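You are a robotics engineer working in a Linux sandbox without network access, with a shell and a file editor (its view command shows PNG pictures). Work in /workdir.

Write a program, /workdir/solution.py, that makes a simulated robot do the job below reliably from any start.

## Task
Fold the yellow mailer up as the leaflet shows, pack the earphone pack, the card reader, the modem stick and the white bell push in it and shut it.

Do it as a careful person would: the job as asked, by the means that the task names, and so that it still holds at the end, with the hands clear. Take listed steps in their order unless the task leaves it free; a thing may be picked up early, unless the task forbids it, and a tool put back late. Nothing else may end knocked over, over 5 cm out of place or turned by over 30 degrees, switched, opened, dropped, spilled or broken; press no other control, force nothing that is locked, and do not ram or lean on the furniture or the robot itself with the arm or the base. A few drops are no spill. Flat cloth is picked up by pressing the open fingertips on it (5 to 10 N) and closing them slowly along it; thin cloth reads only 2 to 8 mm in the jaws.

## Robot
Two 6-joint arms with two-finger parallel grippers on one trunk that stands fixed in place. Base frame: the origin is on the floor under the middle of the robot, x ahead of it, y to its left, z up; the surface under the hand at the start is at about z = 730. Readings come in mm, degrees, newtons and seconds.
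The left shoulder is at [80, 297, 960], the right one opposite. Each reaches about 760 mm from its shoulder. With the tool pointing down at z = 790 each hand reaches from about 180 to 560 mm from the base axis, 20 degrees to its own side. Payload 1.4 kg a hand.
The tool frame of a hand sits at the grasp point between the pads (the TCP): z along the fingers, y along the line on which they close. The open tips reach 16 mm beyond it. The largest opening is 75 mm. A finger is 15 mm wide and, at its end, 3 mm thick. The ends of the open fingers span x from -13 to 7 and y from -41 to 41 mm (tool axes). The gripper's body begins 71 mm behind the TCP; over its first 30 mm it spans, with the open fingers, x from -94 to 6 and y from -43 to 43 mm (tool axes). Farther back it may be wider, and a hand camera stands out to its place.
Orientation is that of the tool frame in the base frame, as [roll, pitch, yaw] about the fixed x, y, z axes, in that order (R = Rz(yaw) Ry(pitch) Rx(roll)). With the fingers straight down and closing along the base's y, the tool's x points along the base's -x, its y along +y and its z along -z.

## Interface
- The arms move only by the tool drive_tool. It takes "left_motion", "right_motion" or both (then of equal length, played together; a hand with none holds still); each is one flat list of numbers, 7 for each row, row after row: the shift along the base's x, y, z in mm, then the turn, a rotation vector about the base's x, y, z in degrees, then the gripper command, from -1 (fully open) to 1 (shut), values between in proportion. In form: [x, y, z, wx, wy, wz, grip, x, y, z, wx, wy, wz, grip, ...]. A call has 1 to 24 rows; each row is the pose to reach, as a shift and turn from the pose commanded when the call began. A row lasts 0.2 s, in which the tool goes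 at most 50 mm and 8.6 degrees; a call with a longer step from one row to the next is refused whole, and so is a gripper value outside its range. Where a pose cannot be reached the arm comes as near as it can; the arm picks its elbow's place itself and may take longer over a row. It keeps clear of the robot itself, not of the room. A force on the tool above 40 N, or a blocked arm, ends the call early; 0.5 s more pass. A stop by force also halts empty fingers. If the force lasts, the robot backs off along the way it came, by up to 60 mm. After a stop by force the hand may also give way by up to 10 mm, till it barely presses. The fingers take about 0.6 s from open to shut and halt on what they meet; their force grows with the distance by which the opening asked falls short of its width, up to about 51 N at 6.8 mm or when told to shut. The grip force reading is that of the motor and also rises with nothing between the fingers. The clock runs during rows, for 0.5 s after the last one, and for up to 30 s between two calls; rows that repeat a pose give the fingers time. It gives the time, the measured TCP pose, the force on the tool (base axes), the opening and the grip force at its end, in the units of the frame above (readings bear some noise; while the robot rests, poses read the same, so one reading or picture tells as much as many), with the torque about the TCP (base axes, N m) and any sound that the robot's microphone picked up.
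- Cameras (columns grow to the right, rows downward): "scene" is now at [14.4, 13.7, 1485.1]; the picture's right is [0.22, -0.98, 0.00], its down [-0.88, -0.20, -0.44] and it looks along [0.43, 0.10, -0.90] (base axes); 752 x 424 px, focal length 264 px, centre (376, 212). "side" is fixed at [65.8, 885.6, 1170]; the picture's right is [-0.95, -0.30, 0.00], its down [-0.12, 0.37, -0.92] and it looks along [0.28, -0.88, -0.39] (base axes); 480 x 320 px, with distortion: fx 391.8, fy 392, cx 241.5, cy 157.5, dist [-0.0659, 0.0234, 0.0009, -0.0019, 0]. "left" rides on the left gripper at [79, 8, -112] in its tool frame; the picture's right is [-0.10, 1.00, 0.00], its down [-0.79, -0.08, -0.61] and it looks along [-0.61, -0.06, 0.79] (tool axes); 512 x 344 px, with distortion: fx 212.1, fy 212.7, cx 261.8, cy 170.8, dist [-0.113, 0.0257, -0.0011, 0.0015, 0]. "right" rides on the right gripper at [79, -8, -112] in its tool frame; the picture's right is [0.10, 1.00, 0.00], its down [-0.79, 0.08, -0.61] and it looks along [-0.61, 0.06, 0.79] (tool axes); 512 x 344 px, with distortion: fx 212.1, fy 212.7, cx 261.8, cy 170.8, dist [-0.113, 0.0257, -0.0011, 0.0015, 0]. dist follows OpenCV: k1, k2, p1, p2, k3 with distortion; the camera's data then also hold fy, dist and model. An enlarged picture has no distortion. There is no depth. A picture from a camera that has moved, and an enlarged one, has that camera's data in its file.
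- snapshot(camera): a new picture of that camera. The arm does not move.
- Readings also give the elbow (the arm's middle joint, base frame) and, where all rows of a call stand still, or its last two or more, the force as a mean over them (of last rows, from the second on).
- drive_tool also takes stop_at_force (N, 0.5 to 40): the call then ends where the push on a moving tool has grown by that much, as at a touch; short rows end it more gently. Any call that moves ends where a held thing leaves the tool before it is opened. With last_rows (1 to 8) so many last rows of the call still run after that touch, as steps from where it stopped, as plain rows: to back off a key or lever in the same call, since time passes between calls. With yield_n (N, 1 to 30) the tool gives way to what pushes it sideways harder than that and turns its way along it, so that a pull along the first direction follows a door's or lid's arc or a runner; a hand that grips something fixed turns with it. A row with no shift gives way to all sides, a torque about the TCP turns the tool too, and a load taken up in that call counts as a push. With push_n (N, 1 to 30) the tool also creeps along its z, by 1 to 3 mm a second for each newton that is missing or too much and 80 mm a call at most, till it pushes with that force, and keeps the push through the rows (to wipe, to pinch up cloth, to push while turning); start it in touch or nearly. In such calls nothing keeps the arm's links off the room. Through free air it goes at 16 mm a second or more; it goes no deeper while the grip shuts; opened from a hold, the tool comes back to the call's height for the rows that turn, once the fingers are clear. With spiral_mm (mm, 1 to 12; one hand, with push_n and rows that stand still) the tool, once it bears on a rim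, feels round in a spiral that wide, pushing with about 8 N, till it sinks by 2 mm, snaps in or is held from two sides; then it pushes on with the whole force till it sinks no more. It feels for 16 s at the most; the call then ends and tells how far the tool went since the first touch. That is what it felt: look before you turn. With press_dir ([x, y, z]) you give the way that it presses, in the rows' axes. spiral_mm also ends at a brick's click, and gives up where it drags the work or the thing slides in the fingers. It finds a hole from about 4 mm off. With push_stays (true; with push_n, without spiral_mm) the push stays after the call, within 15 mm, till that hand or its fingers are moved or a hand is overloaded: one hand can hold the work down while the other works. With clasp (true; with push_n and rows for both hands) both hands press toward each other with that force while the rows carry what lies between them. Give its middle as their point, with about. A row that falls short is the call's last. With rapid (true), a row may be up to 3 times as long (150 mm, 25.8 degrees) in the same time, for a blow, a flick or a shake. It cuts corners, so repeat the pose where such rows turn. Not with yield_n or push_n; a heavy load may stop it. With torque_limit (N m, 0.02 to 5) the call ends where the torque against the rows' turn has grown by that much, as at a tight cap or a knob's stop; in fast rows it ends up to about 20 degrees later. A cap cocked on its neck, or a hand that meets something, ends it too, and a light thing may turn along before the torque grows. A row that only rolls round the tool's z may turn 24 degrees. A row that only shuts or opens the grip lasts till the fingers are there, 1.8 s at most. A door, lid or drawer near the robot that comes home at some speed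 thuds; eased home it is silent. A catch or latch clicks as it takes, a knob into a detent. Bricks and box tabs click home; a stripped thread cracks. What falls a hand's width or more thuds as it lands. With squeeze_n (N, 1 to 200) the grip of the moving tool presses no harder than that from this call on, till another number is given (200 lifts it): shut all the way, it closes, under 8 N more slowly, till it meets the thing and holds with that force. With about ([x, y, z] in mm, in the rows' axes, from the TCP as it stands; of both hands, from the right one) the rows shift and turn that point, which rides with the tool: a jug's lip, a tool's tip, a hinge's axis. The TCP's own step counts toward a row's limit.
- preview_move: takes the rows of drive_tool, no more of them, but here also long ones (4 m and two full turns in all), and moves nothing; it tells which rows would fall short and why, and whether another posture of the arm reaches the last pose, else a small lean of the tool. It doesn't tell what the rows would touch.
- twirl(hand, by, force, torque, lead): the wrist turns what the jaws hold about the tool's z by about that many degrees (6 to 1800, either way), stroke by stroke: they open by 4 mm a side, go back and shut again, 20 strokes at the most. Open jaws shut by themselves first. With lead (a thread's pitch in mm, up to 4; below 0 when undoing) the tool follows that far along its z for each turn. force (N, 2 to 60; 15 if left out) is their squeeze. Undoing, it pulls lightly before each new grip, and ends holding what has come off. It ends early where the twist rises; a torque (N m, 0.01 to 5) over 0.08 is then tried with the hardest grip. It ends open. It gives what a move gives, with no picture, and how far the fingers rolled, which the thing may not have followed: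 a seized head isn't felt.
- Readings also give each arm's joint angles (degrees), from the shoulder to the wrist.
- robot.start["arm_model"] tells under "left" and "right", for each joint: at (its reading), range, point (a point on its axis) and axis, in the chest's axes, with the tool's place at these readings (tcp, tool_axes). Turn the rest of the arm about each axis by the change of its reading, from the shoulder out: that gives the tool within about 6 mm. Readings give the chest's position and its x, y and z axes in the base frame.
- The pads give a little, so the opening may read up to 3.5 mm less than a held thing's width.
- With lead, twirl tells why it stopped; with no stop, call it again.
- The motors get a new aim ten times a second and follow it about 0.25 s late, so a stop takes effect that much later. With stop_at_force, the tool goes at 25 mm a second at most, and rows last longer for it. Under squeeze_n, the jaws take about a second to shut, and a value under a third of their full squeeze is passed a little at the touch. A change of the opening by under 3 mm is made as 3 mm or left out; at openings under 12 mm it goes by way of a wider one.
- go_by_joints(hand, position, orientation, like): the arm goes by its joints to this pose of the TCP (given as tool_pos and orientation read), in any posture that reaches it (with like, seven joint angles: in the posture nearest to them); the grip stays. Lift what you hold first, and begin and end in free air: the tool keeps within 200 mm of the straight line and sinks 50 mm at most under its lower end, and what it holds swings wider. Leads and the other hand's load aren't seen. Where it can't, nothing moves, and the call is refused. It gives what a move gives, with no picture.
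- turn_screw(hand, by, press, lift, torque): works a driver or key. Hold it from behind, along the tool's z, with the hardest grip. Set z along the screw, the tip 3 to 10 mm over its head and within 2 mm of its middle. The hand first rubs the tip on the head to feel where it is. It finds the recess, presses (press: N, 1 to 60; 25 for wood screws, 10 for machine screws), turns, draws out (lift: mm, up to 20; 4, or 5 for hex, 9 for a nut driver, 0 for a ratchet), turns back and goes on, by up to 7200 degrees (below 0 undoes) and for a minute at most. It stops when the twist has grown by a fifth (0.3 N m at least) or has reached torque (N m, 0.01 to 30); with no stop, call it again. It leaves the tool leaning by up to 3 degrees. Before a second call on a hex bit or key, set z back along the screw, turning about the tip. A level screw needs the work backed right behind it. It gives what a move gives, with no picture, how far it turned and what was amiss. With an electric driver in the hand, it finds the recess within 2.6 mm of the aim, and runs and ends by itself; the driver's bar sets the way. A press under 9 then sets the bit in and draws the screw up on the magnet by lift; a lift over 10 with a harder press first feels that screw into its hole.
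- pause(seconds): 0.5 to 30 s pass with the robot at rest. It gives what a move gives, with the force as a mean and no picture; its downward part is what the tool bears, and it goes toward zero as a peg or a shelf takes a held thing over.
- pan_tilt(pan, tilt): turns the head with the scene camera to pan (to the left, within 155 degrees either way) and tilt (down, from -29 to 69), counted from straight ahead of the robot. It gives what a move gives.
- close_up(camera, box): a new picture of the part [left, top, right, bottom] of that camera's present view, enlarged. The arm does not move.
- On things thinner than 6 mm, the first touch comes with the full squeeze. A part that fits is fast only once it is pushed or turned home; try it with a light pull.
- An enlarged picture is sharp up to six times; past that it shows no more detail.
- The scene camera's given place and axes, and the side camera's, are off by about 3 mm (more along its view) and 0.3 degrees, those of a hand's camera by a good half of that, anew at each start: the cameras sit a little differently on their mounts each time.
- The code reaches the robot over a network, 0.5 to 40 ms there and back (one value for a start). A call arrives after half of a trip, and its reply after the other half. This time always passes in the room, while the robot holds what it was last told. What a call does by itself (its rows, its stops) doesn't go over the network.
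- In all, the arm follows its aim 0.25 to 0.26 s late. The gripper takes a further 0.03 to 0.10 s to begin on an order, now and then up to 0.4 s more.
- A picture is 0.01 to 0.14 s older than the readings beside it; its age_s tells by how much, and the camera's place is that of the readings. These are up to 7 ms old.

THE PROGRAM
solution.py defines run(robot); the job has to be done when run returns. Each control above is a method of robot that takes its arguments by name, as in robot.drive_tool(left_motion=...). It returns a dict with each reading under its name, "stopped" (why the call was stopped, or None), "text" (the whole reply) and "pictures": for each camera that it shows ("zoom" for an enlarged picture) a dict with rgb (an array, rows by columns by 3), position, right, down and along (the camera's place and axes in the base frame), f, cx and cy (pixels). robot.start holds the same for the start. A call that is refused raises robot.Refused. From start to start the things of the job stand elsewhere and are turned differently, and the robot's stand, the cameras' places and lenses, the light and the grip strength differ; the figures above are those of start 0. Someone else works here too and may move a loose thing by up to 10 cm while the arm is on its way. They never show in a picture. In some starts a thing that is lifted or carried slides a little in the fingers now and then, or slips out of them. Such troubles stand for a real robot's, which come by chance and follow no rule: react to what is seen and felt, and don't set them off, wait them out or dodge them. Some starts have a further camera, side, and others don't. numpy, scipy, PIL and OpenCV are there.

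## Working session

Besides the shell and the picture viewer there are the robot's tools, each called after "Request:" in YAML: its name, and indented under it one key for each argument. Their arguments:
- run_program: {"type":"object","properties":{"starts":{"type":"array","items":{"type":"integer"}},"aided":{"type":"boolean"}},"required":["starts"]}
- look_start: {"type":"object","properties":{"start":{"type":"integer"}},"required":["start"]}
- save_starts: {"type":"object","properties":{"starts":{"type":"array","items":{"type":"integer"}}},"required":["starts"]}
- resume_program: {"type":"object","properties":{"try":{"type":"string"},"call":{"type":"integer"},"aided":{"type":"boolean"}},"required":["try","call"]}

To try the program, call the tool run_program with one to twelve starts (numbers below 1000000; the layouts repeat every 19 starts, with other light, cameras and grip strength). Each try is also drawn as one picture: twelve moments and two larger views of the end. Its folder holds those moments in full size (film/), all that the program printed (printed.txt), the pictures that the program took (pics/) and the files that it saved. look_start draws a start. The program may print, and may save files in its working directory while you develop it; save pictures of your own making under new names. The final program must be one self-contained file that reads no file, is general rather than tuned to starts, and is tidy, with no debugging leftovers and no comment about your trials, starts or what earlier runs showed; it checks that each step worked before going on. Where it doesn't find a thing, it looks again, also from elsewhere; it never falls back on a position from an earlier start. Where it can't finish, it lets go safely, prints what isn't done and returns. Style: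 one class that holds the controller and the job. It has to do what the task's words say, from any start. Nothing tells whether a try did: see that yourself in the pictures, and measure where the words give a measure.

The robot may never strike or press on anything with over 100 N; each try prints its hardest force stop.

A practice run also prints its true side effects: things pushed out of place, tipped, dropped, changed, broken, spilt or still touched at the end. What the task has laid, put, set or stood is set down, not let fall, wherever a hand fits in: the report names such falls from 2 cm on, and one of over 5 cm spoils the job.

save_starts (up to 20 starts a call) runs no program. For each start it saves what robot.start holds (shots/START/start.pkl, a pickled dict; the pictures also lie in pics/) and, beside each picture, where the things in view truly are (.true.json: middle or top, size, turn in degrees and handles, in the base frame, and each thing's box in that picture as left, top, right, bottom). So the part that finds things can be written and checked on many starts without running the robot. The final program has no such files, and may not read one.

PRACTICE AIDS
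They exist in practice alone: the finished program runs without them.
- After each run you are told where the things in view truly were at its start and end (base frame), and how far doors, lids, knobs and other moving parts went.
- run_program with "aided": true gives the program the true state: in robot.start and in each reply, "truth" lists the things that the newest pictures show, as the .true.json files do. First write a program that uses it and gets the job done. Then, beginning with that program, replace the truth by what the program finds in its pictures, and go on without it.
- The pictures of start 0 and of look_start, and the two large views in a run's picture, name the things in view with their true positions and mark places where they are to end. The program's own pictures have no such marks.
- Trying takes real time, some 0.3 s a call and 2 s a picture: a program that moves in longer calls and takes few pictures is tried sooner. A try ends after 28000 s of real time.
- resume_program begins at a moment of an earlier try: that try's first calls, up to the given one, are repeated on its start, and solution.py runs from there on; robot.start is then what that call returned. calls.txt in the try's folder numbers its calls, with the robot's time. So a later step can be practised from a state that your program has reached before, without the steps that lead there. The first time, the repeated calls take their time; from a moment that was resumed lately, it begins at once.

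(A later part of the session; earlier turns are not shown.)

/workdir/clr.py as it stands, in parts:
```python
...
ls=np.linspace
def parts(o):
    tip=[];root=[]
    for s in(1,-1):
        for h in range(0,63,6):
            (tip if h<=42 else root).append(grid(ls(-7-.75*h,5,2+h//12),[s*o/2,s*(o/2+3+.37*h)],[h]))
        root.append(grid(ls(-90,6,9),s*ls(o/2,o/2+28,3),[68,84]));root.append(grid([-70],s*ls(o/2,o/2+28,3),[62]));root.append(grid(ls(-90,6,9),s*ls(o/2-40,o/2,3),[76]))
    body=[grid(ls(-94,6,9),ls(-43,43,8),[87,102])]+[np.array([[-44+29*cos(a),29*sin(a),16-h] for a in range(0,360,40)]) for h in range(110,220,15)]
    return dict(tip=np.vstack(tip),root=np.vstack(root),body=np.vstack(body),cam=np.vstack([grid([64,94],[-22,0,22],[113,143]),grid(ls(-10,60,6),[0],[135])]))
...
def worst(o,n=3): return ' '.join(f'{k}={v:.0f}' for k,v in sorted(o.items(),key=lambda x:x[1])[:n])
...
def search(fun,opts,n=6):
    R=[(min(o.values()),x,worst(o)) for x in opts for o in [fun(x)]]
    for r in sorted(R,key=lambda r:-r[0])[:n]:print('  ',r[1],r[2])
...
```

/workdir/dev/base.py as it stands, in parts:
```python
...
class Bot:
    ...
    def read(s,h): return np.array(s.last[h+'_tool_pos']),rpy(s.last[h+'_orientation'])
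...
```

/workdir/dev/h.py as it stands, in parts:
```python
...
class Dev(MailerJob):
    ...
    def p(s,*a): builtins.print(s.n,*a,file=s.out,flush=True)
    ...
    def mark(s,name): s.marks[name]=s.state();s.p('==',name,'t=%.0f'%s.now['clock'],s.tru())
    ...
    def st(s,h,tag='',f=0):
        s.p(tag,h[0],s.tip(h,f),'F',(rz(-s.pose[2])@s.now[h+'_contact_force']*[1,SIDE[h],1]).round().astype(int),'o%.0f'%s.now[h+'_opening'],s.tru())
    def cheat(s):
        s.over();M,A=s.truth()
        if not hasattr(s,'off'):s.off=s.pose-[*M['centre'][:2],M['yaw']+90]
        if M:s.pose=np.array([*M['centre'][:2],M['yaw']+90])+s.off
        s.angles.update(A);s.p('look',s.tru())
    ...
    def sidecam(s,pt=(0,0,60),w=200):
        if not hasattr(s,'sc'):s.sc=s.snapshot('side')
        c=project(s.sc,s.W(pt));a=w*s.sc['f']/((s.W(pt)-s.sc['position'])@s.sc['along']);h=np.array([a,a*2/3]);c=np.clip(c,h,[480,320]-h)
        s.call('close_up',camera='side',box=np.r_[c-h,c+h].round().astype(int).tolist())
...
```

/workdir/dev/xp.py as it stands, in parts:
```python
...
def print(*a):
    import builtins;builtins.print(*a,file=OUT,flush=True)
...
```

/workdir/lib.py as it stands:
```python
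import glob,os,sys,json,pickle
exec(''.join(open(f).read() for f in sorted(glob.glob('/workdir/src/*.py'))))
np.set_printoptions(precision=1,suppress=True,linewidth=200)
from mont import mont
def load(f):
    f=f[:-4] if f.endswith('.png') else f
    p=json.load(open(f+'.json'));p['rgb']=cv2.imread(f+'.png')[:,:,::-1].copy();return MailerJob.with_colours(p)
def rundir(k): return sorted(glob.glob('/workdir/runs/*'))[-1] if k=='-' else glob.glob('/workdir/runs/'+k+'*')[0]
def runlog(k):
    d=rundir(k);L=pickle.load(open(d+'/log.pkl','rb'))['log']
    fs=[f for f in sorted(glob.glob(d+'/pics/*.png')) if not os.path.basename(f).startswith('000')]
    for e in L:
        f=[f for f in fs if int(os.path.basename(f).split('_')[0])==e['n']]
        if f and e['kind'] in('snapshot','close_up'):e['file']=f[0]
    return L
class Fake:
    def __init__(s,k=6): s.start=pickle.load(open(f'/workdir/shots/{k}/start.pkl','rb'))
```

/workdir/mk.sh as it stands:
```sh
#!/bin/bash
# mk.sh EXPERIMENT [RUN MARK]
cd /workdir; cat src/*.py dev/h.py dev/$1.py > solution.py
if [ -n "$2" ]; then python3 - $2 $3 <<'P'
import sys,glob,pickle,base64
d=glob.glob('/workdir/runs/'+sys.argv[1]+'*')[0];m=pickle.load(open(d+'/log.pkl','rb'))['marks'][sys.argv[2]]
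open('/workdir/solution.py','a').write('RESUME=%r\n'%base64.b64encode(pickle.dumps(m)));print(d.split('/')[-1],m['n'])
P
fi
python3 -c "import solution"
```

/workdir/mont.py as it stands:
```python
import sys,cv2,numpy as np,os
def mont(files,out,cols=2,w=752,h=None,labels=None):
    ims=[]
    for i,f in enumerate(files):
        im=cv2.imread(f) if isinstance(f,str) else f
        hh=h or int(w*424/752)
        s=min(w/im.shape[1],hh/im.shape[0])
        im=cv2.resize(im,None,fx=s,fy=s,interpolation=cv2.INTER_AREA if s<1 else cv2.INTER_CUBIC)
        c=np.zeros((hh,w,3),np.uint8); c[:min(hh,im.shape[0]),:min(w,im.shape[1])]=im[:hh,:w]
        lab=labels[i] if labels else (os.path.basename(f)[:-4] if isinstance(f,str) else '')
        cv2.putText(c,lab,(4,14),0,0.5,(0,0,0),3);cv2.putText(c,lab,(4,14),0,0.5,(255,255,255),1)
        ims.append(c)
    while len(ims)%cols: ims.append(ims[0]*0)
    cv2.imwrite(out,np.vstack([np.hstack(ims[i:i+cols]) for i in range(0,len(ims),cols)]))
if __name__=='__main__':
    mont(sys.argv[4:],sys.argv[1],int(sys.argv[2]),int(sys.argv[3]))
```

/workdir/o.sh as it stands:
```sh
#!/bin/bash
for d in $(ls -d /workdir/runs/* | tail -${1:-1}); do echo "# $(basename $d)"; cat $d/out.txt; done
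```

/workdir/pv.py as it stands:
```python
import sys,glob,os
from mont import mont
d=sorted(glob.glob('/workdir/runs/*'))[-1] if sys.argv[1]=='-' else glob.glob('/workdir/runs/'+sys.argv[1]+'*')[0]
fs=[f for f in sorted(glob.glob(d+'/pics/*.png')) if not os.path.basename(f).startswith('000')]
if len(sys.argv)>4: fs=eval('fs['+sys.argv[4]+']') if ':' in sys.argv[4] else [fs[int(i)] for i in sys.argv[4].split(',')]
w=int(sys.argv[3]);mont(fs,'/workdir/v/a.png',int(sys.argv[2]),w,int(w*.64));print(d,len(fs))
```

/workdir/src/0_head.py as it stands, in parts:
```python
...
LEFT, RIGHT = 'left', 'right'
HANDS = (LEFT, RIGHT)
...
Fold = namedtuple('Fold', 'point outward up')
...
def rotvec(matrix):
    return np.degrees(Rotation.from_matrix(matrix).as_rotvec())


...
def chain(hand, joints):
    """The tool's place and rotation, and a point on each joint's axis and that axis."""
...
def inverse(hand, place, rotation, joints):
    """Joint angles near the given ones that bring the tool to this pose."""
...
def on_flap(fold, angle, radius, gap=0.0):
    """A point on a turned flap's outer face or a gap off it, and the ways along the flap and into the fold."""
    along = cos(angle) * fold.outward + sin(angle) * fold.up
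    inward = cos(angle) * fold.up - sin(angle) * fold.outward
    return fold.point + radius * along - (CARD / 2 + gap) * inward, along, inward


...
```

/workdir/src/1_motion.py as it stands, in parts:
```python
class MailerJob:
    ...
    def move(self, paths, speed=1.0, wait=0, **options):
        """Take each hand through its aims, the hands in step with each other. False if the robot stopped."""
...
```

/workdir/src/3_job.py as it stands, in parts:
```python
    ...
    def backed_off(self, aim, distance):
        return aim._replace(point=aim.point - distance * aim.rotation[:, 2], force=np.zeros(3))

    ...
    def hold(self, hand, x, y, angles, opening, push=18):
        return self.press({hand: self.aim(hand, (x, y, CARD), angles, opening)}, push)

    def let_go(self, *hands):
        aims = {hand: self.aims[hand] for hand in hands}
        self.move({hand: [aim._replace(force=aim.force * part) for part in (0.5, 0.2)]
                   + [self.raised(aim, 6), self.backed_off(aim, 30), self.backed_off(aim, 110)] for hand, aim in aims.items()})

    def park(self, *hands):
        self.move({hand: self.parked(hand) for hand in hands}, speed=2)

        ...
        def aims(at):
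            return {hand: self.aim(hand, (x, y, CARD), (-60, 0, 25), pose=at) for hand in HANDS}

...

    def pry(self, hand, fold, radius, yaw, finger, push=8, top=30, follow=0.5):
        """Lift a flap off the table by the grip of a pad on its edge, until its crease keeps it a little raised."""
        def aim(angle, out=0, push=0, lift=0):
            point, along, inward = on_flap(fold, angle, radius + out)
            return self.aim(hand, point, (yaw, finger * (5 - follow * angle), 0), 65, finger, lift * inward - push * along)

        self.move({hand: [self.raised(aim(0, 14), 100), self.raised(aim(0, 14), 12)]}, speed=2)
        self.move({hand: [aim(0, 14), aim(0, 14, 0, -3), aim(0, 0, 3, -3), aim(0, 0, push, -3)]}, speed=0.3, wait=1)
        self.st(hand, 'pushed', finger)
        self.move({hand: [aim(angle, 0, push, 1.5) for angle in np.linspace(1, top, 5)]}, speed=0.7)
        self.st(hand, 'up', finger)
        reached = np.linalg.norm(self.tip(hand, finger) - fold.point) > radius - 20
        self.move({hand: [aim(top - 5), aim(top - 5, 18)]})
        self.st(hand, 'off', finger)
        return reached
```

View /workdir/runs/018_start6/film.png

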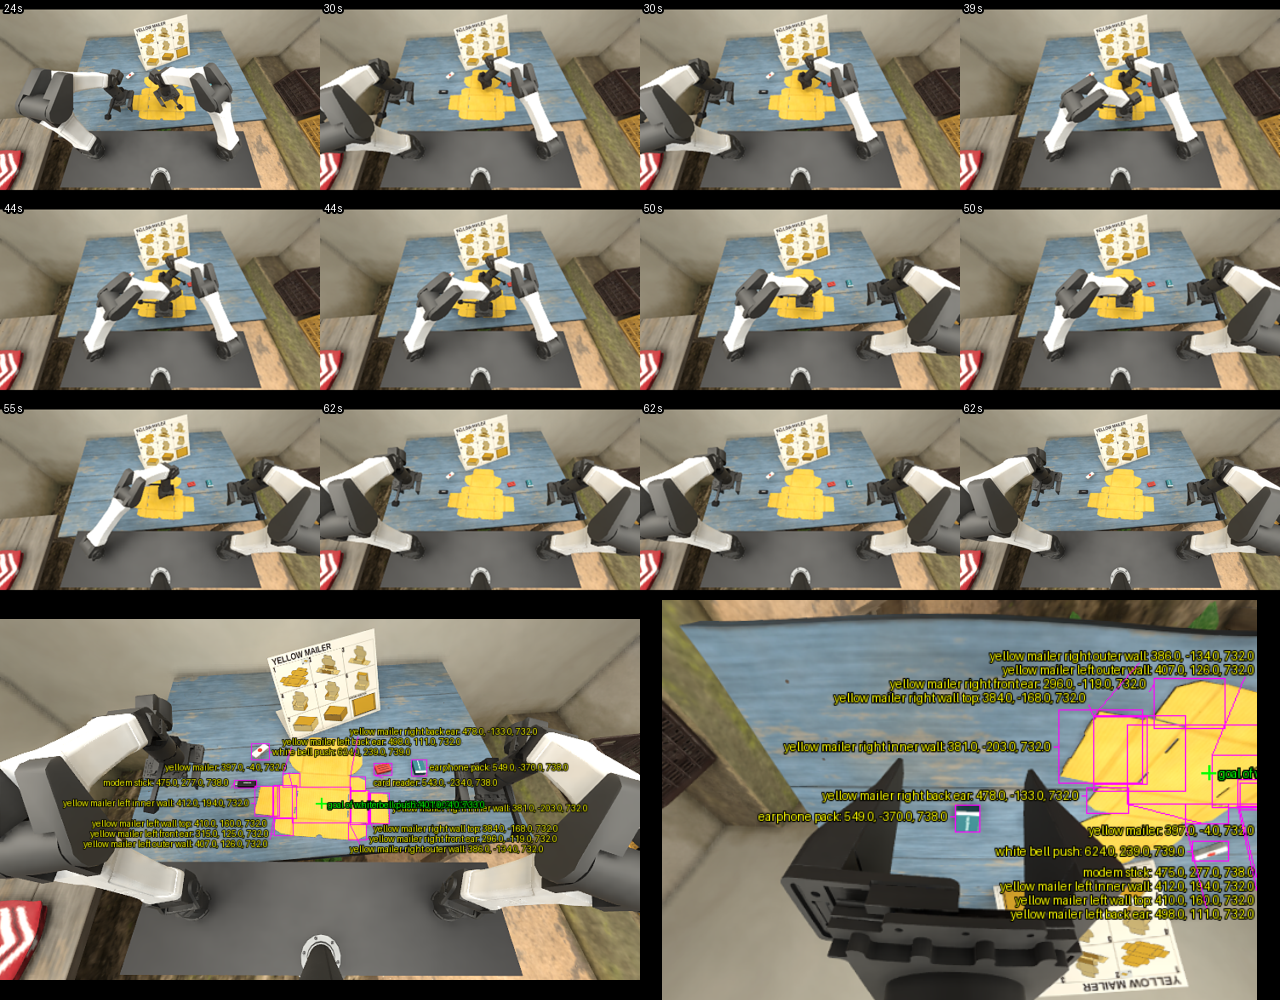

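```bash
cd /workdir && cat > d1.py <<'E'
from clr import *
for k,ns in(('018',(34,35,36,37,38,41,42,44,45)),('017',(38,45,52))):
  for e in runlog(k):
    if e['n'] in ns and e['kind']=='drive_tool':
        n=e['now'];C={}
        for h in HANDS:
            q=np.delete(n[h+'_joint angles'],2);at,R,pts,ax=chain(h,q)
            D={k:v@R.T+at for k,v in parts(n[h+'_opening']).items()};D['wrist']=pts[3:];D['fore']=np.array([pts[3]+t*(pts[2]-pts[3]) for t in ls(0,1,9)]);C[h]=D
        o={a+'/'+b:cKDTree(P).query(Q)[0].min() for a,P in C[LEFT].items() for b,Q in C[RIGHT].items()}
        print(k,e['n'],worst(o,4),np.array(n['left_tool_pos']),np.array(n['right_tool_pos']),np.array(n['right_joint angles']).round())
E
python3 d1.py
```

```text
018 34 root/body=356 root/root=357 tip/body=370 tip/root=370 [296.8 399.9 912.8] [495.1 -22.  744.9] [ 25.  67.   0.  56.  48.  54. -57.]
018 35 root/body=131 root/root=139 tip/body=139 tip/root=141 [285.7  54.2 850.5] [494.4 -22.2 744.2] [ 25.  67.   0.  57.  48.  53. -57.]
018 36 root/body=103 root/root=105 body/body=122 tip/root=124 [301.5  28.6 750.5] [494.5 -22.2 744.2] [ 25.  67.   0.  57.  48.  53. -57.]
018 37 root/body=93 root/root=95 tip/root=109 tip/body=110 [309.3  29.  792. ] [494.6 -22.2 744.3] [ 25.  67.   0.  57.  48.  53. -57.]
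018 38 root/body=92 root/root=95 tip/root=108 tip/body=109 [309.3  29.  792. ] [494.6 -22.2 744.3] [ 25.  67.   0.  57.  48.  53. -57.]
018 41 root/body=100 root/root=103 body/body=117 tip/root=117 [304.   29.1 783.5] [494.6 -22.2 744.3] [ 25.  67.   0.  57.  48.  53. -57.]
018 42 root/body=112 root/root=115 body/body=122 body/root=126 [298.3  29.6 783.9] [494.8 -22.2 744.2] [ 25.  67.   0.  57.  47.  53. -57.]
018 44 root/body=113 root/root=116 body/fore=121 body/body=121 [301.   30.1 795.5] [494.9 -22.1 744.2] [ 25.  67.   0.  57.  47.  53. -57.]
018 45 body/fore=123 body/body=127 wrist/fore=130 body/root=131 [294.6  36.3 798.1] [497.5 -22.1 744.3] [ 25.  67.   0.  57.  47.  53. -57.]
017 38 root/root=59 root/body=62 root/tip=70 body/root=73 [301.3  61.7 749.3] [431.  -45.8 743.6] [ 25.  55.   0.  83.  36.  51. -56.]
017 45 root/root=57 root/body=59 root/tip=70 body/root=71 [303.   62.6 759. ] [431.1 -45.8 743.5] [ 25.  55.   0.  83.  36.  51. -56.]
017 52 root/root=52 root/body=57 root/tip=62 body/root=66 [314.9  70.3 751.5] [435.4 -47.  743.6] [ 24.  55.   0.  83.  36.  51. -57.]
```

```bash
cd /workdir && sed -n 33,39p runs/018*/calls.txt | cut -c1-200; cat > d1.py <<'E'
from clr import *
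m=pickle.load(open(rundir('018')+'/log.pkl','rb'))['marks']['pried']
def skel(h,q,o):
    at,R,pts,ax=chain(h,q)
    D={k:v@R.T+at for k,v in parts(o).items()}
    seg=lambda a,b:np.array([a+t*(b-a) for t in ls(0,1,12)])
    D['j45']=seg(pts[3],pts[4]);D['j56']=seg(pts[4],pts[5]);D['fore']=seg(pts[2],pts[3]);D['upper']=seg(pts[1],pts[2]);return D,pts
qr=inverse(RIGHT,*m['ordered'][RIGHT],m['joints'][RIGHT]);print(qr,m['joints'][RIGHT],m['ordered'][RIGHT][0])
for e in runlog('018'):
    if e['n'] in(35,):
        n=e['now'];A,pa=skel(LEFT,np.delete(n['left_joint angles'],2),n['left_opening'])
        for q in(qr,np.delete(n['right_joint angles'],2)):
            B,pb=skel(RIGHT,q,0);print(worst({a+'/'+b:cKDTree(P).query(Q)[0].min() for a,P in A.items() for b,Q in B.items()},12))
        print(pa,pb,n['left_elbow'],n['right_elbow'])
E
python3 d1.py
```

```text
33 30.0 s drive_tool
34 31.5 s drive_tool
35 34.1 s drive_tool
36 38.9 s drive_tool
37 40.6 s drive_tool
38 41.4 s drive_tool
39 41.4 s snapshot
[ 25.3  75.7  60.6  48.5  58.5 -57.9] [ 25.1  75.   60.   48.   58.1 -57.4] [439.2 -59.6 657.1]
root/fore=124 body/fore=125 tip/body=144 root/body=148 j45/fore=150 j56/fore=150 tip/root=150 j45/upper=160 j56/upper=160 root/root=162 root/j45=164 body/upper=166
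root/body=131 root/root=139 tip/body=139 tip/root=141 body/fore=151 j45/fore=151 j56/fore=151 root/fore=154 body/body=156 body/root=165 body/upper=172 j45/upper=172
[[  60.   300.   919.1]
 [  72.   284.   960. ]
 [ 140.7  192.9 1198.1]
 [ 278.    10.7 1090.5]
 [ 303.1  -22.6 1017.7]
 [ 281.5    9.3  981.3]] [[  60.  -300.   919.1]
 [  78.2 -291.6  960. ]
 [ 299.4 -189.4 1061.5]
 [ 514.2  -90.1  974.2]
 [ 559.6  -69.1  906.8]
 [ 519.1  -64.6  873.1]] [141.1, 193.1, 1197.9] [299.0, -190.1, 1062.1]
```

```bash
cd /workdir && cat > dev/x5.py <<'E'
def experiment(s):
    L,R=LEFT,RIGHT;rng=np.random.default_rng(1);D=[]
    for rp,ra in(((500,0,40),(-90,10,35)),((400,20,40),(-90,0,30)),((400,40,40),(0,0,30)),((330,60,60),(-90,0,0)),((420,60,60),(0,45,20))):
        s.park(L);s.move({R:s.aim(R,rp,ra,0,pose=np.zeros(3))},speed=2);qr=s.joints[R].copy()
        for k in range(22):
            an=(rng.choice([0,-90,-90,-45]),rng.uniform(-15,30),rng.uniform(0,35));x,z=rng.uniform(260,480),rng.uniform(15,160)
            ys=[280,220]+list(np.arange(180,-41,-10.))[:22];rows=[];qs=[];q=s.joints[L];p0,R0=s.ordered[L]
            for y in ys:
                a=s.aim(L,(x,y,z),an,0,pose=np.zeros(3));p=a.point-16*a.rotation[:,2];q=inverse(L,p,a.rotation,q);qs.append(q);rows+=[*(p-p0),*rotvec(a.rotation@R0.T),1.]
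            r=s.robot.preview_move(left_motion=[float(v) for v in rows]);D.append((qr,qs,r['text']))
            if k==0 and len(D)==1:s.p(r['text'][:700])
    pickle.dump(D,open('prev.pkl','wb'))
E
./mk.sh x5 012 cal
```

```text
012_start6 31
```

Request:
resume_program:
  try: "012_start6"
  call: 31

```text
start 6: the program ran to its end; ended at 43 s after 120 calls; force stops 0; side effects: none; picture: runs/019_start6/film.png
truly, at the start (base frame, mm): yellow mailer middle [389.0, -10.0, 731.0], turned -91.0 degrees; earphone pack middle [549.0, -370.0, 738.0], turned 3.0 degrees; yellow mailer inside top [393.0, -11.0, 733.0], turned -91.0 degrees; card reader middle [543.0, -234.0, 738.0], turned -74.0 degrees; modem stick middle [475.0, 277.0, 738.0], turned 90.0 degrees; white bell push middle [624.0, 239.0, 739.0], turned 139.0 degrees; yellow mailer right wall top middle [384.0, -175.0, 731.0], turned to 0.0 degrees (shut 90.0, open 0.0); yellow mailer right inner wall middle [384.0, -210.0, 731.0], turned to 0.0 degrees (shut 90.0, open 0.0); yellow mailer right outer wall middle [385.0, -140.0, 731.0], turned to 0.0 degrees (shut 90.0, open 0.0); yellow mailer right front ear middle [294.0, -130.0, 731.0], turned to -0.0 degrees (shut 90.0, open 0.0); yellow mailer right back ear middle [477.0, -135.0, 731.0], turned to 0.0 degrees (shut 90.0, open 0.0); yellow mailer front wall middle [296.0, -8.0, 731.0], turned to 0.0 degrees (shut 90.0, open 0.0); yellow mailer back wall middle [482.0, -13.0, 731.0], turned to -0.0 degrees (shut 90.0, open 0.0); yellow mailer right lid wing middle [571.0, -126.0, 731.0], turned to 0.0 degrees (shut 90.0, open 0.0); yellow mailer lid middle [573.0, -15.0, 731.0], turned to -0.0 degrees (shut 90.0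, open 0.0); yellow mailer left front ear middle [300.0, 114.0, 731.0], turned to -0.0 degrees (shut 90.0, open 0.0)
truly, at the end (base frame, mm): yellow mailer middle [389.0, -10.0, 731.0], turned -91.0 degrees; earphone pack middle [549.0, -370.0, 738.0], turned 3.0 degrees; yellow mailer inside top [393.0, -11.0, 733.0], turned -91.0 degrees; card reader middle [543.0, -234.0, 738.0], turned -74.0 degrees; modem stick middle [475.0, 277.0, 738.0], turned 90.0 degrees; white bell push middle [624.0, 239.0, 739.0], turned 139.0 degrees; yellow mailer right outer wall middle [385.0, -140.0, 731.0], turned to 0.0 degrees (shut 90.0, open 0.0); yellow mailer back wall middle [482.0, -13.0, 731.0], turned to -0.0 degrees (shut 90.0, open 0.0); yellow mailer right back ear middle [477.0, -135.0, 731.0], turned to 0.0 degrees (shut 90.0, open 0.0); yellow mailer right wall top middle [384.0, -175.0, 731.0], turned to 0.0 degrees (shut 90.0, open 0.0); yellow mailer front wall middle [296.0, -8.0, 731.0], turned to 0.0 degrees (shut 90.0, open 0.0); yellow mailer right front ear middle [294.0, -130.0, 731.0], turned to -0.0 degrees (shut 90.0, open 0.0); yellow mailer right inner wall middle [384.0, -210.0, 731.0], turned to 0.0 degrees (shut 90.0, open 0.0); yellow mailer right lid wing middle [571.0, -126.0, 731.0], turned to 0.0 degrees (shut 90.0, open 0.0); yellow mailer lid middle [573.0, -15.0, 731.0], turned to -0.0 degrees (shut 90.0, open 0.0); yellow mailer left outer wall middle [392.0, 120.0, 731.0], turned to 0.0 degrees (shut 90.0, open 0.0)
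truly, parts that move: yellow mailer right wall top turns from 90 (shut) to 0 (open) degrees: 0 at the start, 0 to 0 on the way, 0 at the end; yellow mailer right inner wall turns from 90 (shut) to 0 (open) degrees: 0 at the start, 0 to 0 on the way, 0 at the end; yellow mailer right outer wall turns from 90 (shut) to 0 (open) degrees: 0 at the start, 0 to 0 on the way, 0 at the end; yellow mailer right front ear turns from 90 (shut) to 0 (open) degrees: -0 at the start, -0 to -0 on the way, -0 at the end; yellow mailer right back ear turns from 90 (shut) to 0 (open) degrees: 0 at the start, 0 to 0 on the way, 0 at the end; yellow mailer front wall turns from 90 (shut) to 0 (open) degrees: 0 at the start, 0 to 0 on the way, 0 at the end; yellow mailer back wall turns from 90 (shut) to 0 (open) degrees: -0 at the start, -0 to -0 on the way, -0 at the end; yellow mailer right lid wing turns from 90 (shut) to 0 (open) degrees: 0 at the start, 0 to 0 on the way, 0 at the end
```

```bash
cd /workdir && ./o.sh
```

```text
# 019_start6
33 left hand would fall short: row 1, 2, 3, 4, 5, 6, 7, 8, 9, 10, 11, 12, 13, 14, 15, 16, 17, 18, 19, 20, 21, 22, 23, 24 (row 1: joint 4 at its end (1 is at the shoulder); short by 31.0 mm and 12.0 degrees; no clear posture reaches the last pose from here)
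41 end t=42 real=42
```

```bash
cd /workdir && cat > d1.py <<'E'
from clr import *
import re,collections
D=pickle.load(open(rundir('019')+'/prev.pkl','rb'))
seg=lambda a,b:np.array([a+t*(b-a) for t in ls(0,1,25)])
def sk(h,q):
    at,R,pts,ax=chain(h,q);return dict(up=seg(pts[1],pts[2]),fo=seg(pts[2],pts[3]),w=seg(pts[3],pts[4]),w6=seg(pts[4],pts[5]),h=seg(pts[5],at),cam=seg(at+R@[79,0,-112],at+R@[0,0,-112]))
print(collections.Counter(re.sub(r'[\d.]+','',(re.findall(r'\(row \d+: ([^;(]*)',t) or ['ok'])[0]) for _,_,t in D))
for qr,qs,t in D:
    m=re.search(r'row (\d+): the arm would meet the other',t)
    if m:
        k=int(m[1])-1
        if k<3:continue
        A,B=sk(LEFT,qs[k]),sk(RIGHT,qr)
        print(k,worst({a+'/'+b:cKDTree(P).query(Q)[0].min() for a,P in A.items() for b,Q in B.items()},4))
E
python3 d1.py | head -70
```

```text
Counter({'the arm would meet the other arm': 68, 'ok': 36, 'joint  at its end ': 6})
20 w/fo=114 w/w=114 w6/fo=114 w6/w=114
23 w/fo=104 w6/fo=104 w/up=143 w6/up=143
19 h/h=83 h/w6=100 h/cam=111 h/w=140
23 w/fo=127 w6/fo=127 w/up=149 w6/up=149
19 w/fo=90 w6/fo=90 w/w=112 w6/w=112
21 h/h=59 h/w6=89 h/cam=94 h/w=125
12 w6/h=89 w/h=90 w/w6=90 w6/w6=90
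14 w/fo=105 w6/fo=105 w/w=106 w6/w=106
21 h/h=62 cam/w6=72 cam/w=72 h/w=77
15 h/h=77 w/w=94 w/w6=94 w6/w=95
17 w/w=105 w6/w=105 w/fo=106 w6/fo=106
23 h/h=104 w/w=104 w6/w=104 h/w6=109
17 h/h=77 h/w6=95 h/w=109 h/cam=115
15 w6/w=80 w6/w6=80 w/w=80 w/w6=80
14 w/w=83 w6/w=83 w/w6=84 w6/w6=84
16 h/h=88 h/w6=105 h/w=111 cam/w6=124
19 h/h=55 h/w6=98 h/w=100 w6/w=103
18 h/h=104 w/w6=108 w/h=108 w6/w6=108
21 h/h=48 h/w=82 h/w6=82 w6/w=87
23 h/h=48 h/w6=87 w/w=93 w6/w=93
23 h/h=95 w/fo=104 w6/fo=104 w/w=105
18 h/h=90 h/w6=96 h/cam=120 h/w=122
21 h/h=75 h/w6=101 w/w=103 w6/w=103
17 h/h=84 w6/w=100 w6/w6=100 w/w=100
17 w6/w=80 w6/w6=80 w/w=82 w/w6=82
15 h/h=98 w/w=98 w/w6=98 fo/w=106
21 h/h=87 h/w6=97 h/cam=110 h/w=125
21 h/h=70 h/w6=88 h/cam=97 h/w=120
17 h/h=86 w/w=106 w6/w=106 w/fo=108
10 h/w=115 h/w6=115 w6/w=122 w6/w6=122
16 cam/w=82 cam/w6=82 h/w=86 h/w6=86
10 w6/w=110 w6/w6=110 h/w=110 h/w6=110
12 h/h=122 h/w=122 h/w6=122 w6/w=128
14 w6/w=91 w6/w6=91 w/w=91 w/w6=91
21 h/h=33 cam/cam=82 cam/h=85 w/w=96
10 w/w=91 w6/w=91 w/w6=92 w6/w6=92
10 h/w=119 h/w6=119 w6/w=138 w6/w6=138
4 w/w=100 w/w6=100 w6/w=100 w6/w6=100
7 w/w=104 w/w6=104 w6/w=104 w6/w6=104
19 h/h=54 w6/h=101 fo/w=106 fo/w6=106
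17 h/h=80 w/w=87 w/w6=87 w6/w=89
7 w/w=108 w/w6=108 w6/w=108 w6/w6=108
19 h/h=73 fo/w=81 fo/w6=81 cam/h=85
14 w6/w=81 w6/w6=81 w/w=82 w/w6=82
6 w/w=99 w/w6=99 w6/w=99 w6/w6=99
17 cam/w=57 cam/w6=57 h/h=72 h/w=87
11 cam/w=79 cam/w6=79 h/w=92 h/w6=92
17 w/w=84 w/w6=84 w6/w=84 w6/w6=84
7 h/w=137 h/w6=137 w6/w=139 w6/w6=139
12 w/w=99 w/w6=99 w6/w=99 w6/w6=99
11 w6/w=100 w6/w6=100 w/w=101 w/w6=101
12 w/w=101 w/w6=101 w6/w=101 w6/w6=101
18 fo/w=75 fo/w6=75 fo/fo=105 fo/h=128
16 w/w6=89 w6/w6=89 w/h=89 w6/h=89
5 h/w=122 h/w6=122 w6/w=122 w6/w6=122
10 w/w=81 w/w6=81 w6/w=84 w6/w6=84
10 h/w=117 h/w6=117 w6/w=120 w6/w6=120
8 w6/w=109 w6/w6=109 h/w=110 h/w6=110
9 w6/w=92 w6/w6=92 w/w=92 w/w6=92
12 w/w=83 w/w6=83 w6/w=84 w6/w6=84
8 h/w=147 h/w6=147 w6/w=158 w6/w6=158
13 w6/w=89 w6/w6=89 h/w=89 h/w6=89
9 w/w=94 w/w6=94 w6/w=94 w6/w6=94
6 h/w=133 h/w6=133 w6/w=137 w6/w6=139
17 cam/w=61 cam/w6=61 cam/h=98 cam/fo=132
5 w6/w=99 w6/w6=99 h/w=102 h/w6=102
15 w6/w=90 w6/w6=90 w/w=93 w/w6=93
```

```bash
cd /workdir
cat > dev/x4.py <<'E'
def experiment(s):
    L,R=LEFT,RIGHT
    s.hold(R,108,30,(-90,12,35),0,20);s.st(R,'hold')
    f=Fold(np.array([61.5,72,1.5]),-X,Z)
    if not s.pry(L,f,185.8,-90,-1):return
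    s.sidecam();s.mark('pried')
    B=20
    def hook(t,a,h,push,o=45,out=0):
        p,al,inw=on_flap(f,t,185.8+out);A=s.aim(L,p,(-90,-a,B),o,-1,inw*push/2-push*al);return A._replace(point=A.point+h*A.rotation[:,2])
    s.move({L:[hook(10,14,18,0,out=22),hook(10,14,18,0),hook(12,14,18,3)]});s.st(L,'hook',-1)
    s.move({L:[hook(t,14-t/10,18+t/9,3*min(1,(90-t)/30)) for t in(25,40,55,70,85)]});s.st(L,'swung',-1);s.sidecam((0,0,100));s.mark('swung')
    g=Fold(np.array([61.5,62,1.5]),-X,Z)
    def grip(phi,t,o=0,push=0):
        hinge=on_flap(g,phi,123,-1.5)[0];p,al,inw=on_flap(Fold(hinge,-X,Z),t,34,-1.5)
        return s.aim(L,p,(-90,t-90,B),o,force=(0,0,-push))
    s.move({L:grip(85,85,20)});s.move({L:grip(85,85,0)},wait=3);s.st(L,'pinched')
    s.let_go(R);s.park(R);s.st(L,'alone');s.sidecam((0,0,100));s.mark('pinched')
    s.move({L:[grip(p,90,0,2) for p in(70,55,40)]});s.st(L,'half');s.sidecam()
    s.move({L:[grip(p,90,0,3) for p in(25,12,0)]});s.st(L,'down');s.sidecam();s.mark('down')
    s.move({L:[grip(0,t,0,4) for t in(100,112)]});s.st(L,'112');s.sidecam()
    s.move({L:[grip(0,t,0,2) for t in(90,62)]});s.st(L,'back')
    s.move({L:grip(0,62,30)},wait=2);s.move({L:s.backed_off(s.aims[L],70)});s.park(L);s.cheat();s.sidecam();s.mark('front')
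E
./mk.sh x4 012 cal
```

```text
012_start6 31
```

Request:
resume_program:
  try: "012_start6"
  call: 31
  aided: true

```text
start 6: the program ran to its end; ended at 63 s after 29 calls; force stops 0; side effects: none; picture: runs/020_start6/film.png
truly, at the start (base frame, mm): yellow mailer middle [389.0, -10.0, 731.0], turned -91.0 degrees; earphone pack middle [549.0, -370.0, 738.0], turned 3.0 degrees; yellow mailer inside top [393.0, -11.0, 733.0], turned -91.0 degrees; card reader middle [543.0, -234.0, 738.0], turned -74.0 degrees; modem stick middle [475.0, 277.0, 738.0], turned 90.0 degrees; white bell push middle [624.0, 239.0, 739.0], turned 139.0 degrees; yellow mailer right wall top middle [384.0, -175.0, 731.0], turned to 0.0 degrees (shut 90.0, open 0.0); yellow mailer right inner wall middle [384.0, -210.0, 731.0], turned to 0.0 degrees (shut 90.0, open 0.0); yellow mailer right outer wall middle [385.0, -140.0, 731.0], turned to 0.0 degrees (shut 90.0, open 0.0); yellow mailer right front ear middle [294.0, -130.0, 731.0], turned to -0.0 degrees (shut 90.0, open 0.0); yellow mailer right back ear middle [477.0, -135.0, 731.0], turned to 0.0 degrees (shut 90.0, open 0.0); yellow mailer front wall middle [296.0, -8.0, 731.0], turned to 0.0 degrees (shut 90.0, open 0.0); yellow mailer back wall middle [482.0, -13.0, 731.0], turned to -0.0 degrees (shut 90.0, open 0.0); yellow mailer right lid wing middle [571.0, -126.0, 731.0], turned to 0.0 degrees (shut 90.0, open 0.0); yellow mailer lid middle [573.0, -15.0, 731.0], turned to -0.0 degrees (shut 90.0, open 0.0); yellow mailer left front ear middle [300.0, 114.0, 731.0], turned to -0.0 degrees (shut 90.0, open 0.0)
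truly, at the end (base frame, mm): yellow mailer middle [389.0, -9.0, 733.0], turned -92.0 degrees; earphone pack middle [549.0, -370.0, 738.0], turned 3.0 degrees; yellow mailer inside top [393.0, -9.0, 734.0], turned -92.0 degrees; card reader middle [543.0, -234.0, 738.0], turned -74.0 degrees; modem stick middle [475.0, 277.0, 738.0], turned 90.0 degrees; white bell push middle [624.0, 239.0, 739.0], turned 139.0 degrees; yellow mailer right inner wall middle [382.0, -208.0, 733.0], turned to -0.0 degrees (shut 90.0, open 0.0); yellow mailer left inner wall middle [396.0, 190.0, 733.0], turned to -0.0 degrees (shut 90.0, open 0.0); yellow mailer right wall top middle [383.0, -174.0, 733.0], turned to -0.0 degrees (shut 90.0, open 0.0); yellow mailer left wall top middle [395.0, 156.0, 733.0], turned to -0.0 degrees (shut 90.0, open 0.0); yellow mailer right front ear middle [293.0, -128.0, 735.0], turned to 0.0 degrees (shut 90.0, open 0.0); yellow mailer right outer wall middle [385.0, -139.0, 733.0], turned to 0.5 degrees (shut 90.0, open 0.0); yellow mailer left front ear middle [302.0, 116.0, 735.0], turned to -0.0 degrees (shut 90.0, open 0.0); yellow mailer left outer wall middle [394.0, 121.0, 733.0], turned to 0.3 degrees (shut 90.0, open 0.0); yellow mailer right back ear middle [477.0, -135.0, 733.0], turned to 0.1 degrees (shut 90.0, open 0.0); yellow mailer left back ear middle [485.0, 110.0, 733.0], turned to 0.0 degrees (shut 90.0, open 0.0)
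truly, parts that move: yellow mailer right wall top turns from 90 (shut) to 0 (open) degrees: 0 at the start, 0 to 0 on the way, -0 at the end; yellow mailer right inner wall turns from 90 (shut) to 0 (open) degrees: 0 at the start, 0 to 0 on the way, -0 at the end; yellow mailer right outer wall turns from 90 (shut) to 0 (open) degrees: 0 at the start, 0 to 0.5 on the way, 0.5 at the end; yellow mailer right front ear turns from 90 (shut) to 0 (open) degrees: -0 at the start, -0 to -0 on the way, 0 at the end; yellow mailer right back ear turns from 90 (shut) to 0 (open) degrees: 0 at the start, 0 to 0.1 on the way, 0.1 at the end; yellow mailer front wall turns from 90 (shut) to 0 (open) degrees: 0 at the start, 0 to 5.6 on the way, 0.4 at the end; yellow mailer back wall turns from 90 (shut) to 0 (open) degrees: -0 at the start, -0 to 25.5 on the way, 3.4 at the end; yellow mailer right lid wing turns from 90 (shut) to 0 (open) degrees: 0 at the start, 0 to 0.1 on the way, 0.1 at the end
```

```bash
cd /workdir && ./o.sh && python3 pv.py - 4 400 1:
```

```text
# 020_start6
34 hold r [106.4  31.1   1.9] F [ 2  1 22] o0 M[389, -10, 732],-1,t0 
36 pushed l [-120.4   71.2    4. ] F [-6  2  0] o64 M[390, -9, 732],-2,t0 
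37 up l [-97.7  72.   90.2] F [-13   6   0] o64 M[396, -9, 759],-2,t26 ba=26 fr=6
38 off l [-125.9   68.9   85. ] F [ 6 -6 -1] o64 M[389, -9, 735],-2,t3 ba=3
40 == pried t=40 M[389, -9, 735],-2,t3 ba=3
41 hook l [-100.4   60.5   28.4] F [-2  1 -1] o45 M[389, -9, 735],-2,t3 ba=3
42 swung l [ 46.   63.5 159.1] F [-10   4  -2] o45 M[389, -9, 735],-2,t3 ba=3
43 == swung t=44 M[389, -9, 735],-2,t3 ba=3
45 pinched l [ 45.9  62.  155.1] F [ 1  1 -2] o0 M[389, -9, 735],-2,t3 ba=3
47 alone l [ 45.9  62.  155.1] F [ 0  1 -2] o0 M[389, -9, 733],-2,t1 ba=3
48 == pinched t=51 M[389, -9, 733],-2,t1 ba=3
49 half l [-35.7  64.4 107.4] F [ 8 -4 -1] o0 M[389, -9, 733],-2,t1 ba=3
51 down l [-66.6  67.3  27.9] F [1 0 3] o0 M[389, -9, 733],-2,t1 ba=3
52 == down t=54 M[389, -9, 733],-2,t1 ba=3
53 112 l [-50.2  66.1  22.7] F [-6  2  0] o0 M[389, -9, 733],-2,t1 ba=3
55 back l [-85.   68.8  25.8] F [ 3 -3 -2] o0 M[389, -9, 733],-2,t1 ba=3
59 look M[389, -9, 733],-2,t1 
60 == front t=62 M[389, -9, 733],-2,t1 
60 end t=62 real=62
/workdir/runs/020_start6 8
```

```bash
cd /workdir && python3 - <<'E'
p='src/3_job.py';s=open(p).read()
s=s.replace("top=30, follow","top=40, follow")
s=s.replace("self.move({hand: [aim(top - 5), aim(top - 5, 18)]})","self.move({hand: [aim(top - 10, 0, 0.7 * push), aim(top - 20, 0, 0.3 * push), aim(top - 24, 18)]}, speed=0.7)")
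open(p,'w').write(s)
p='dev/x4.py';s=open(p).read()
s=s.replace("s.move({L:[hook(10,14,18,0,out=22),hook(10,14,18,0),hook(12,14,18,3)]})","s.move({L:[hook(12,16,16,0,out=22),hook(6,16,16,0,out=22),hook(6,16,16,0),hook(7,16,16,3)]},speed=.7)")
s=s.replace("hook(t,14-t/10,18+t/9,3*min(1,(90-t)/30)) for t in(25,40,55,70,85)","hook(t,16-t/8,16+t/7,3*min(1,(90-t)/30)) for t in(15,27,40,55,70,85)")
open(p,'w').write(s)
E
./mk.sh x4 012 cal
```

```text
012_start6 31
```

Request:
resume_program:
  try: "012_start6"
  call: 31
  aided: true

```text
start 6: the program ran to its end; ended at 65 s after 29 calls; force stops 0; side effects: none; picture: runs/021_start6/film.png
truly, at the start (base frame, mm): yellow mailer middle [389.0, -10.0, 731.0], turned -91.0 degrees; earphone pack middle [549.0, -370.0, 738.0], turned 3.0 degrees; yellow mailer inside top [393.0, -11.0, 733.0], turned -91.0 degrees; card reader middle [543.0, -234.0, 738.0], turned -74.0 degrees; modem stick middle [475.0, 277.0, 738.0], turned 90.0 degrees; white bell push middle [624.0, 239.0, 739.0], turned 139.0 degrees; yellow mailer right wall top middle [384.0, -175.0, 731.0], turned to 0.0 degrees (shut 90.0, open 0.0); yellow mailer right inner wall middle [384.0, -210.0, 731.0], turned to 0.0 degrees (shut 90.0, open 0.0); yellow mailer right outer wall middle [385.0, -140.0, 731.0], turned to 0.0 degrees (shut 90.0, open 0.0); yellow mailer right front ear middle [294.0, -130.0, 731.0], turned to -0.0 degrees (shut 90.0, open 0.0); yellow mailer right back ear middle [477.0, -135.0, 731.0], turned to 0.0 degrees (shut 90.0, open 0.0); yellow mailer front wall middle [296.0, -8.0, 731.0], turned to 0.0 degrees (shut 90.0, open 0.0); yellow mailer back wall middle [482.0, -13.0, 731.0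], turned to -0.0 degrees (shut 90.0, open 0.0); yellow mailer right lid wing middle [571.0, -126.0, 731.0], turned to 0.0 degrees (shut 90.0, open 0.0); yellow mailer lid middle [573.0, -15.0, 731.0], turned to -0.0 degrees (shut 90.0, open 0.0); yellow mailer left front ear middle [300.0, 114.0, 731.0], turned to -0.0 degrees (shut 90.0, open 0.0)
truly, at the end (base frame, mm): yellow mailer middle [384.0, -7.0, 732.0], turned -91.0 degrees; earphone pack middle [549.0, -370.0, 738.0], turned 3.0 degrees; yellow mailer inside top [388.0, -7.0, 733.0], turned -91.0 degrees; card reader middle [543.0, -234.0, 738.0], turned -74.0 degrees; modem stick middle [475.0, 277.0, 738.0], turned 90.0 degrees; white bell push middle [624.0, 239.0, 739.0], turned 139.0 degrees; yellow mailer right inner wall middle [380.0, -206.0, 732.0], turned to -0.7 degrees (shut 90.0, open 0.0); yellow mailer left inner wall middle [388.0, 192.0, 732.0], turned to -0.0 degrees (shut 90.0, open 0.0); yellow mailer right wall top middle [380.0, -172.0, 732.0], turned to -0.6 degrees (shut 90.0, open 0.0); yellow mailer right front ear middle [302.0, -128.0, 756.0], turned to -0.0 degrees (shut 90.0, open 0.0); yellow mailer left wall top middle [387.0, 158.0, 732.0], turned to -0.0 degrees (shut 90.0, open 0.0); yellow mailer left front ear middle [307.0, 117.0, 756.0], turned to -0.0 degrees (shut 90.0, open 0.0); yellow mailer right outer wall middle [381.0, -137.0, 732.0], turned to 0.7 degrees (shut 90.0, open 0.0); yellow mailer left outer wall middle [386.0, 123.0, 732.0], turned to 0.6 degrees (shut 90.0, open 0.0); yellow mailer right back ear middle [467.0, -131.0, 749.0], turned to 0.1 degrees (shut 90.0, open 0.0); yellow mailer left back ear middle [472.0, 113.0, 749.0], turned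 to 0.2 degrees (shut 90.0, open 0.0)
truly, parts that move: yellow mailer right wall top turns from 90 (shut) to 0 (open) degrees: 0 at the start, -1.2 to 0 on the way, -0.6 at the end; yellow mailer right inner wall turns from 90 (shut) to 0 (open) degrees: 0 at the start, -0.7 to 0 on the way, -0.7 at the end; yellow mailer right outer wall turns from 90 (shut) to 0 (open) degrees: 0 at the start, -0.3 to 0.9 on the way, 0.7 at the end; yellow mailer right front ear turns from 90 (shut) to 0 (open) degrees: -0 at the start, -0 to -0 on the way, -0 at the end; yellow mailer right back ear turns from 90 (shut) to 0 (open) degrees: 0 at the start, 0 to 0.1 on the way, 0.1 at the end; yellow mailer front wall turns from 90 (shut) to 0 (open) degrees: 0 at the start, 0 to 111.6 on the way, 55 at the end; yellow mailer back wall turns from 90 (shut) to 0 (open) degrees: -0 at the start, -0 to 80.9 on the way, 35.1 at the end; yellow mailer right lid wing turns from 90 (shut) to 0 (open) degrees: 0 at the start, 0 to 0.1 on the way, 0.1 at the end
```

```bash
cd /workdir && ./o.sh && python3 pv.py - 4 400 1:
```

```text
# 021_start6
34 hold r [107.   31.5   1.9] F [ 1  2 22] o0 M[389, -10, 732],-1,t0 
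36 pushed l [-121.1   70.7    3.6] F [-7  1  0] o64 M[389, -10, 732],-2,t0 
37 up l [-81.7  72.2 117. ] F [-12   4   0] o64 M[401, -10, 768],-2,t36 ba=35 fr=6
38 off l [-135.2   72.6   55.5] F [ 5 -5 -1] o64 M[390, -10, 742],-2,t10 ba=9 fr=1
40 == pried t=41 M[390, -10, 742],-2,t10 ba=9 fr=1
41 hook l [-117.8   65.2    9.2] F [-3 -1 -4] o46 M[389, -10, 738],-2,t6 ba=6
42 swung l [ 39.1  62.6 158.2] F [-11   4  -3] o46 M[440, -11, 792],-2,t80 ba=80 fr=5
43 == swung t=46 M[440, -11, 792],-2,t80 ba=80 fr=5
45 pinched l [ 42.4  60.7 153.3] F [ 4 -1  0] o2 M[441, -11, 792],-2,t81 ba=81 fr=6
47 alone l [ 42.5  60.2 153.9] F [2 0 0] o2 M[442, -12, 793],-1,t80 fr=6 ba=80
48 == pinched t=54 M[442, -12, 793],-1,t80 fr=6 ba=80
49 half l [-26.1  60.8 120.1] F [ 4 -2  4] o2 M[406, -11, 776],-1,t46 fr=42 ba=46 rto=-1
51 down l [-62.6  62.   32. ] F [-1  0  4] o2 M[388, -10, 732],-2,t0 fr=89 ba=35 rou=1
52 == down t=56 M[388, -10, 732],-2,t0 fr=89 ba=35 rou=1
53 112 l [-51.3  63.4  30. ] F [-8  3  3] o2 M[388, -10, 732],-2,t0 fr=112 ba=35 rou=1
55 back l [-80.9  64.4  29. ] F [ 3 -3  1] o2 M[384, -7, 732],-1,t0 fr=63 ba=35
59 look M[384, -7, 732],-1,t0 
60 == front t=65 M[384, -7, 732],-1,t0 
60 end t=65 real=99
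/workdir/runs/021_start6 8
```

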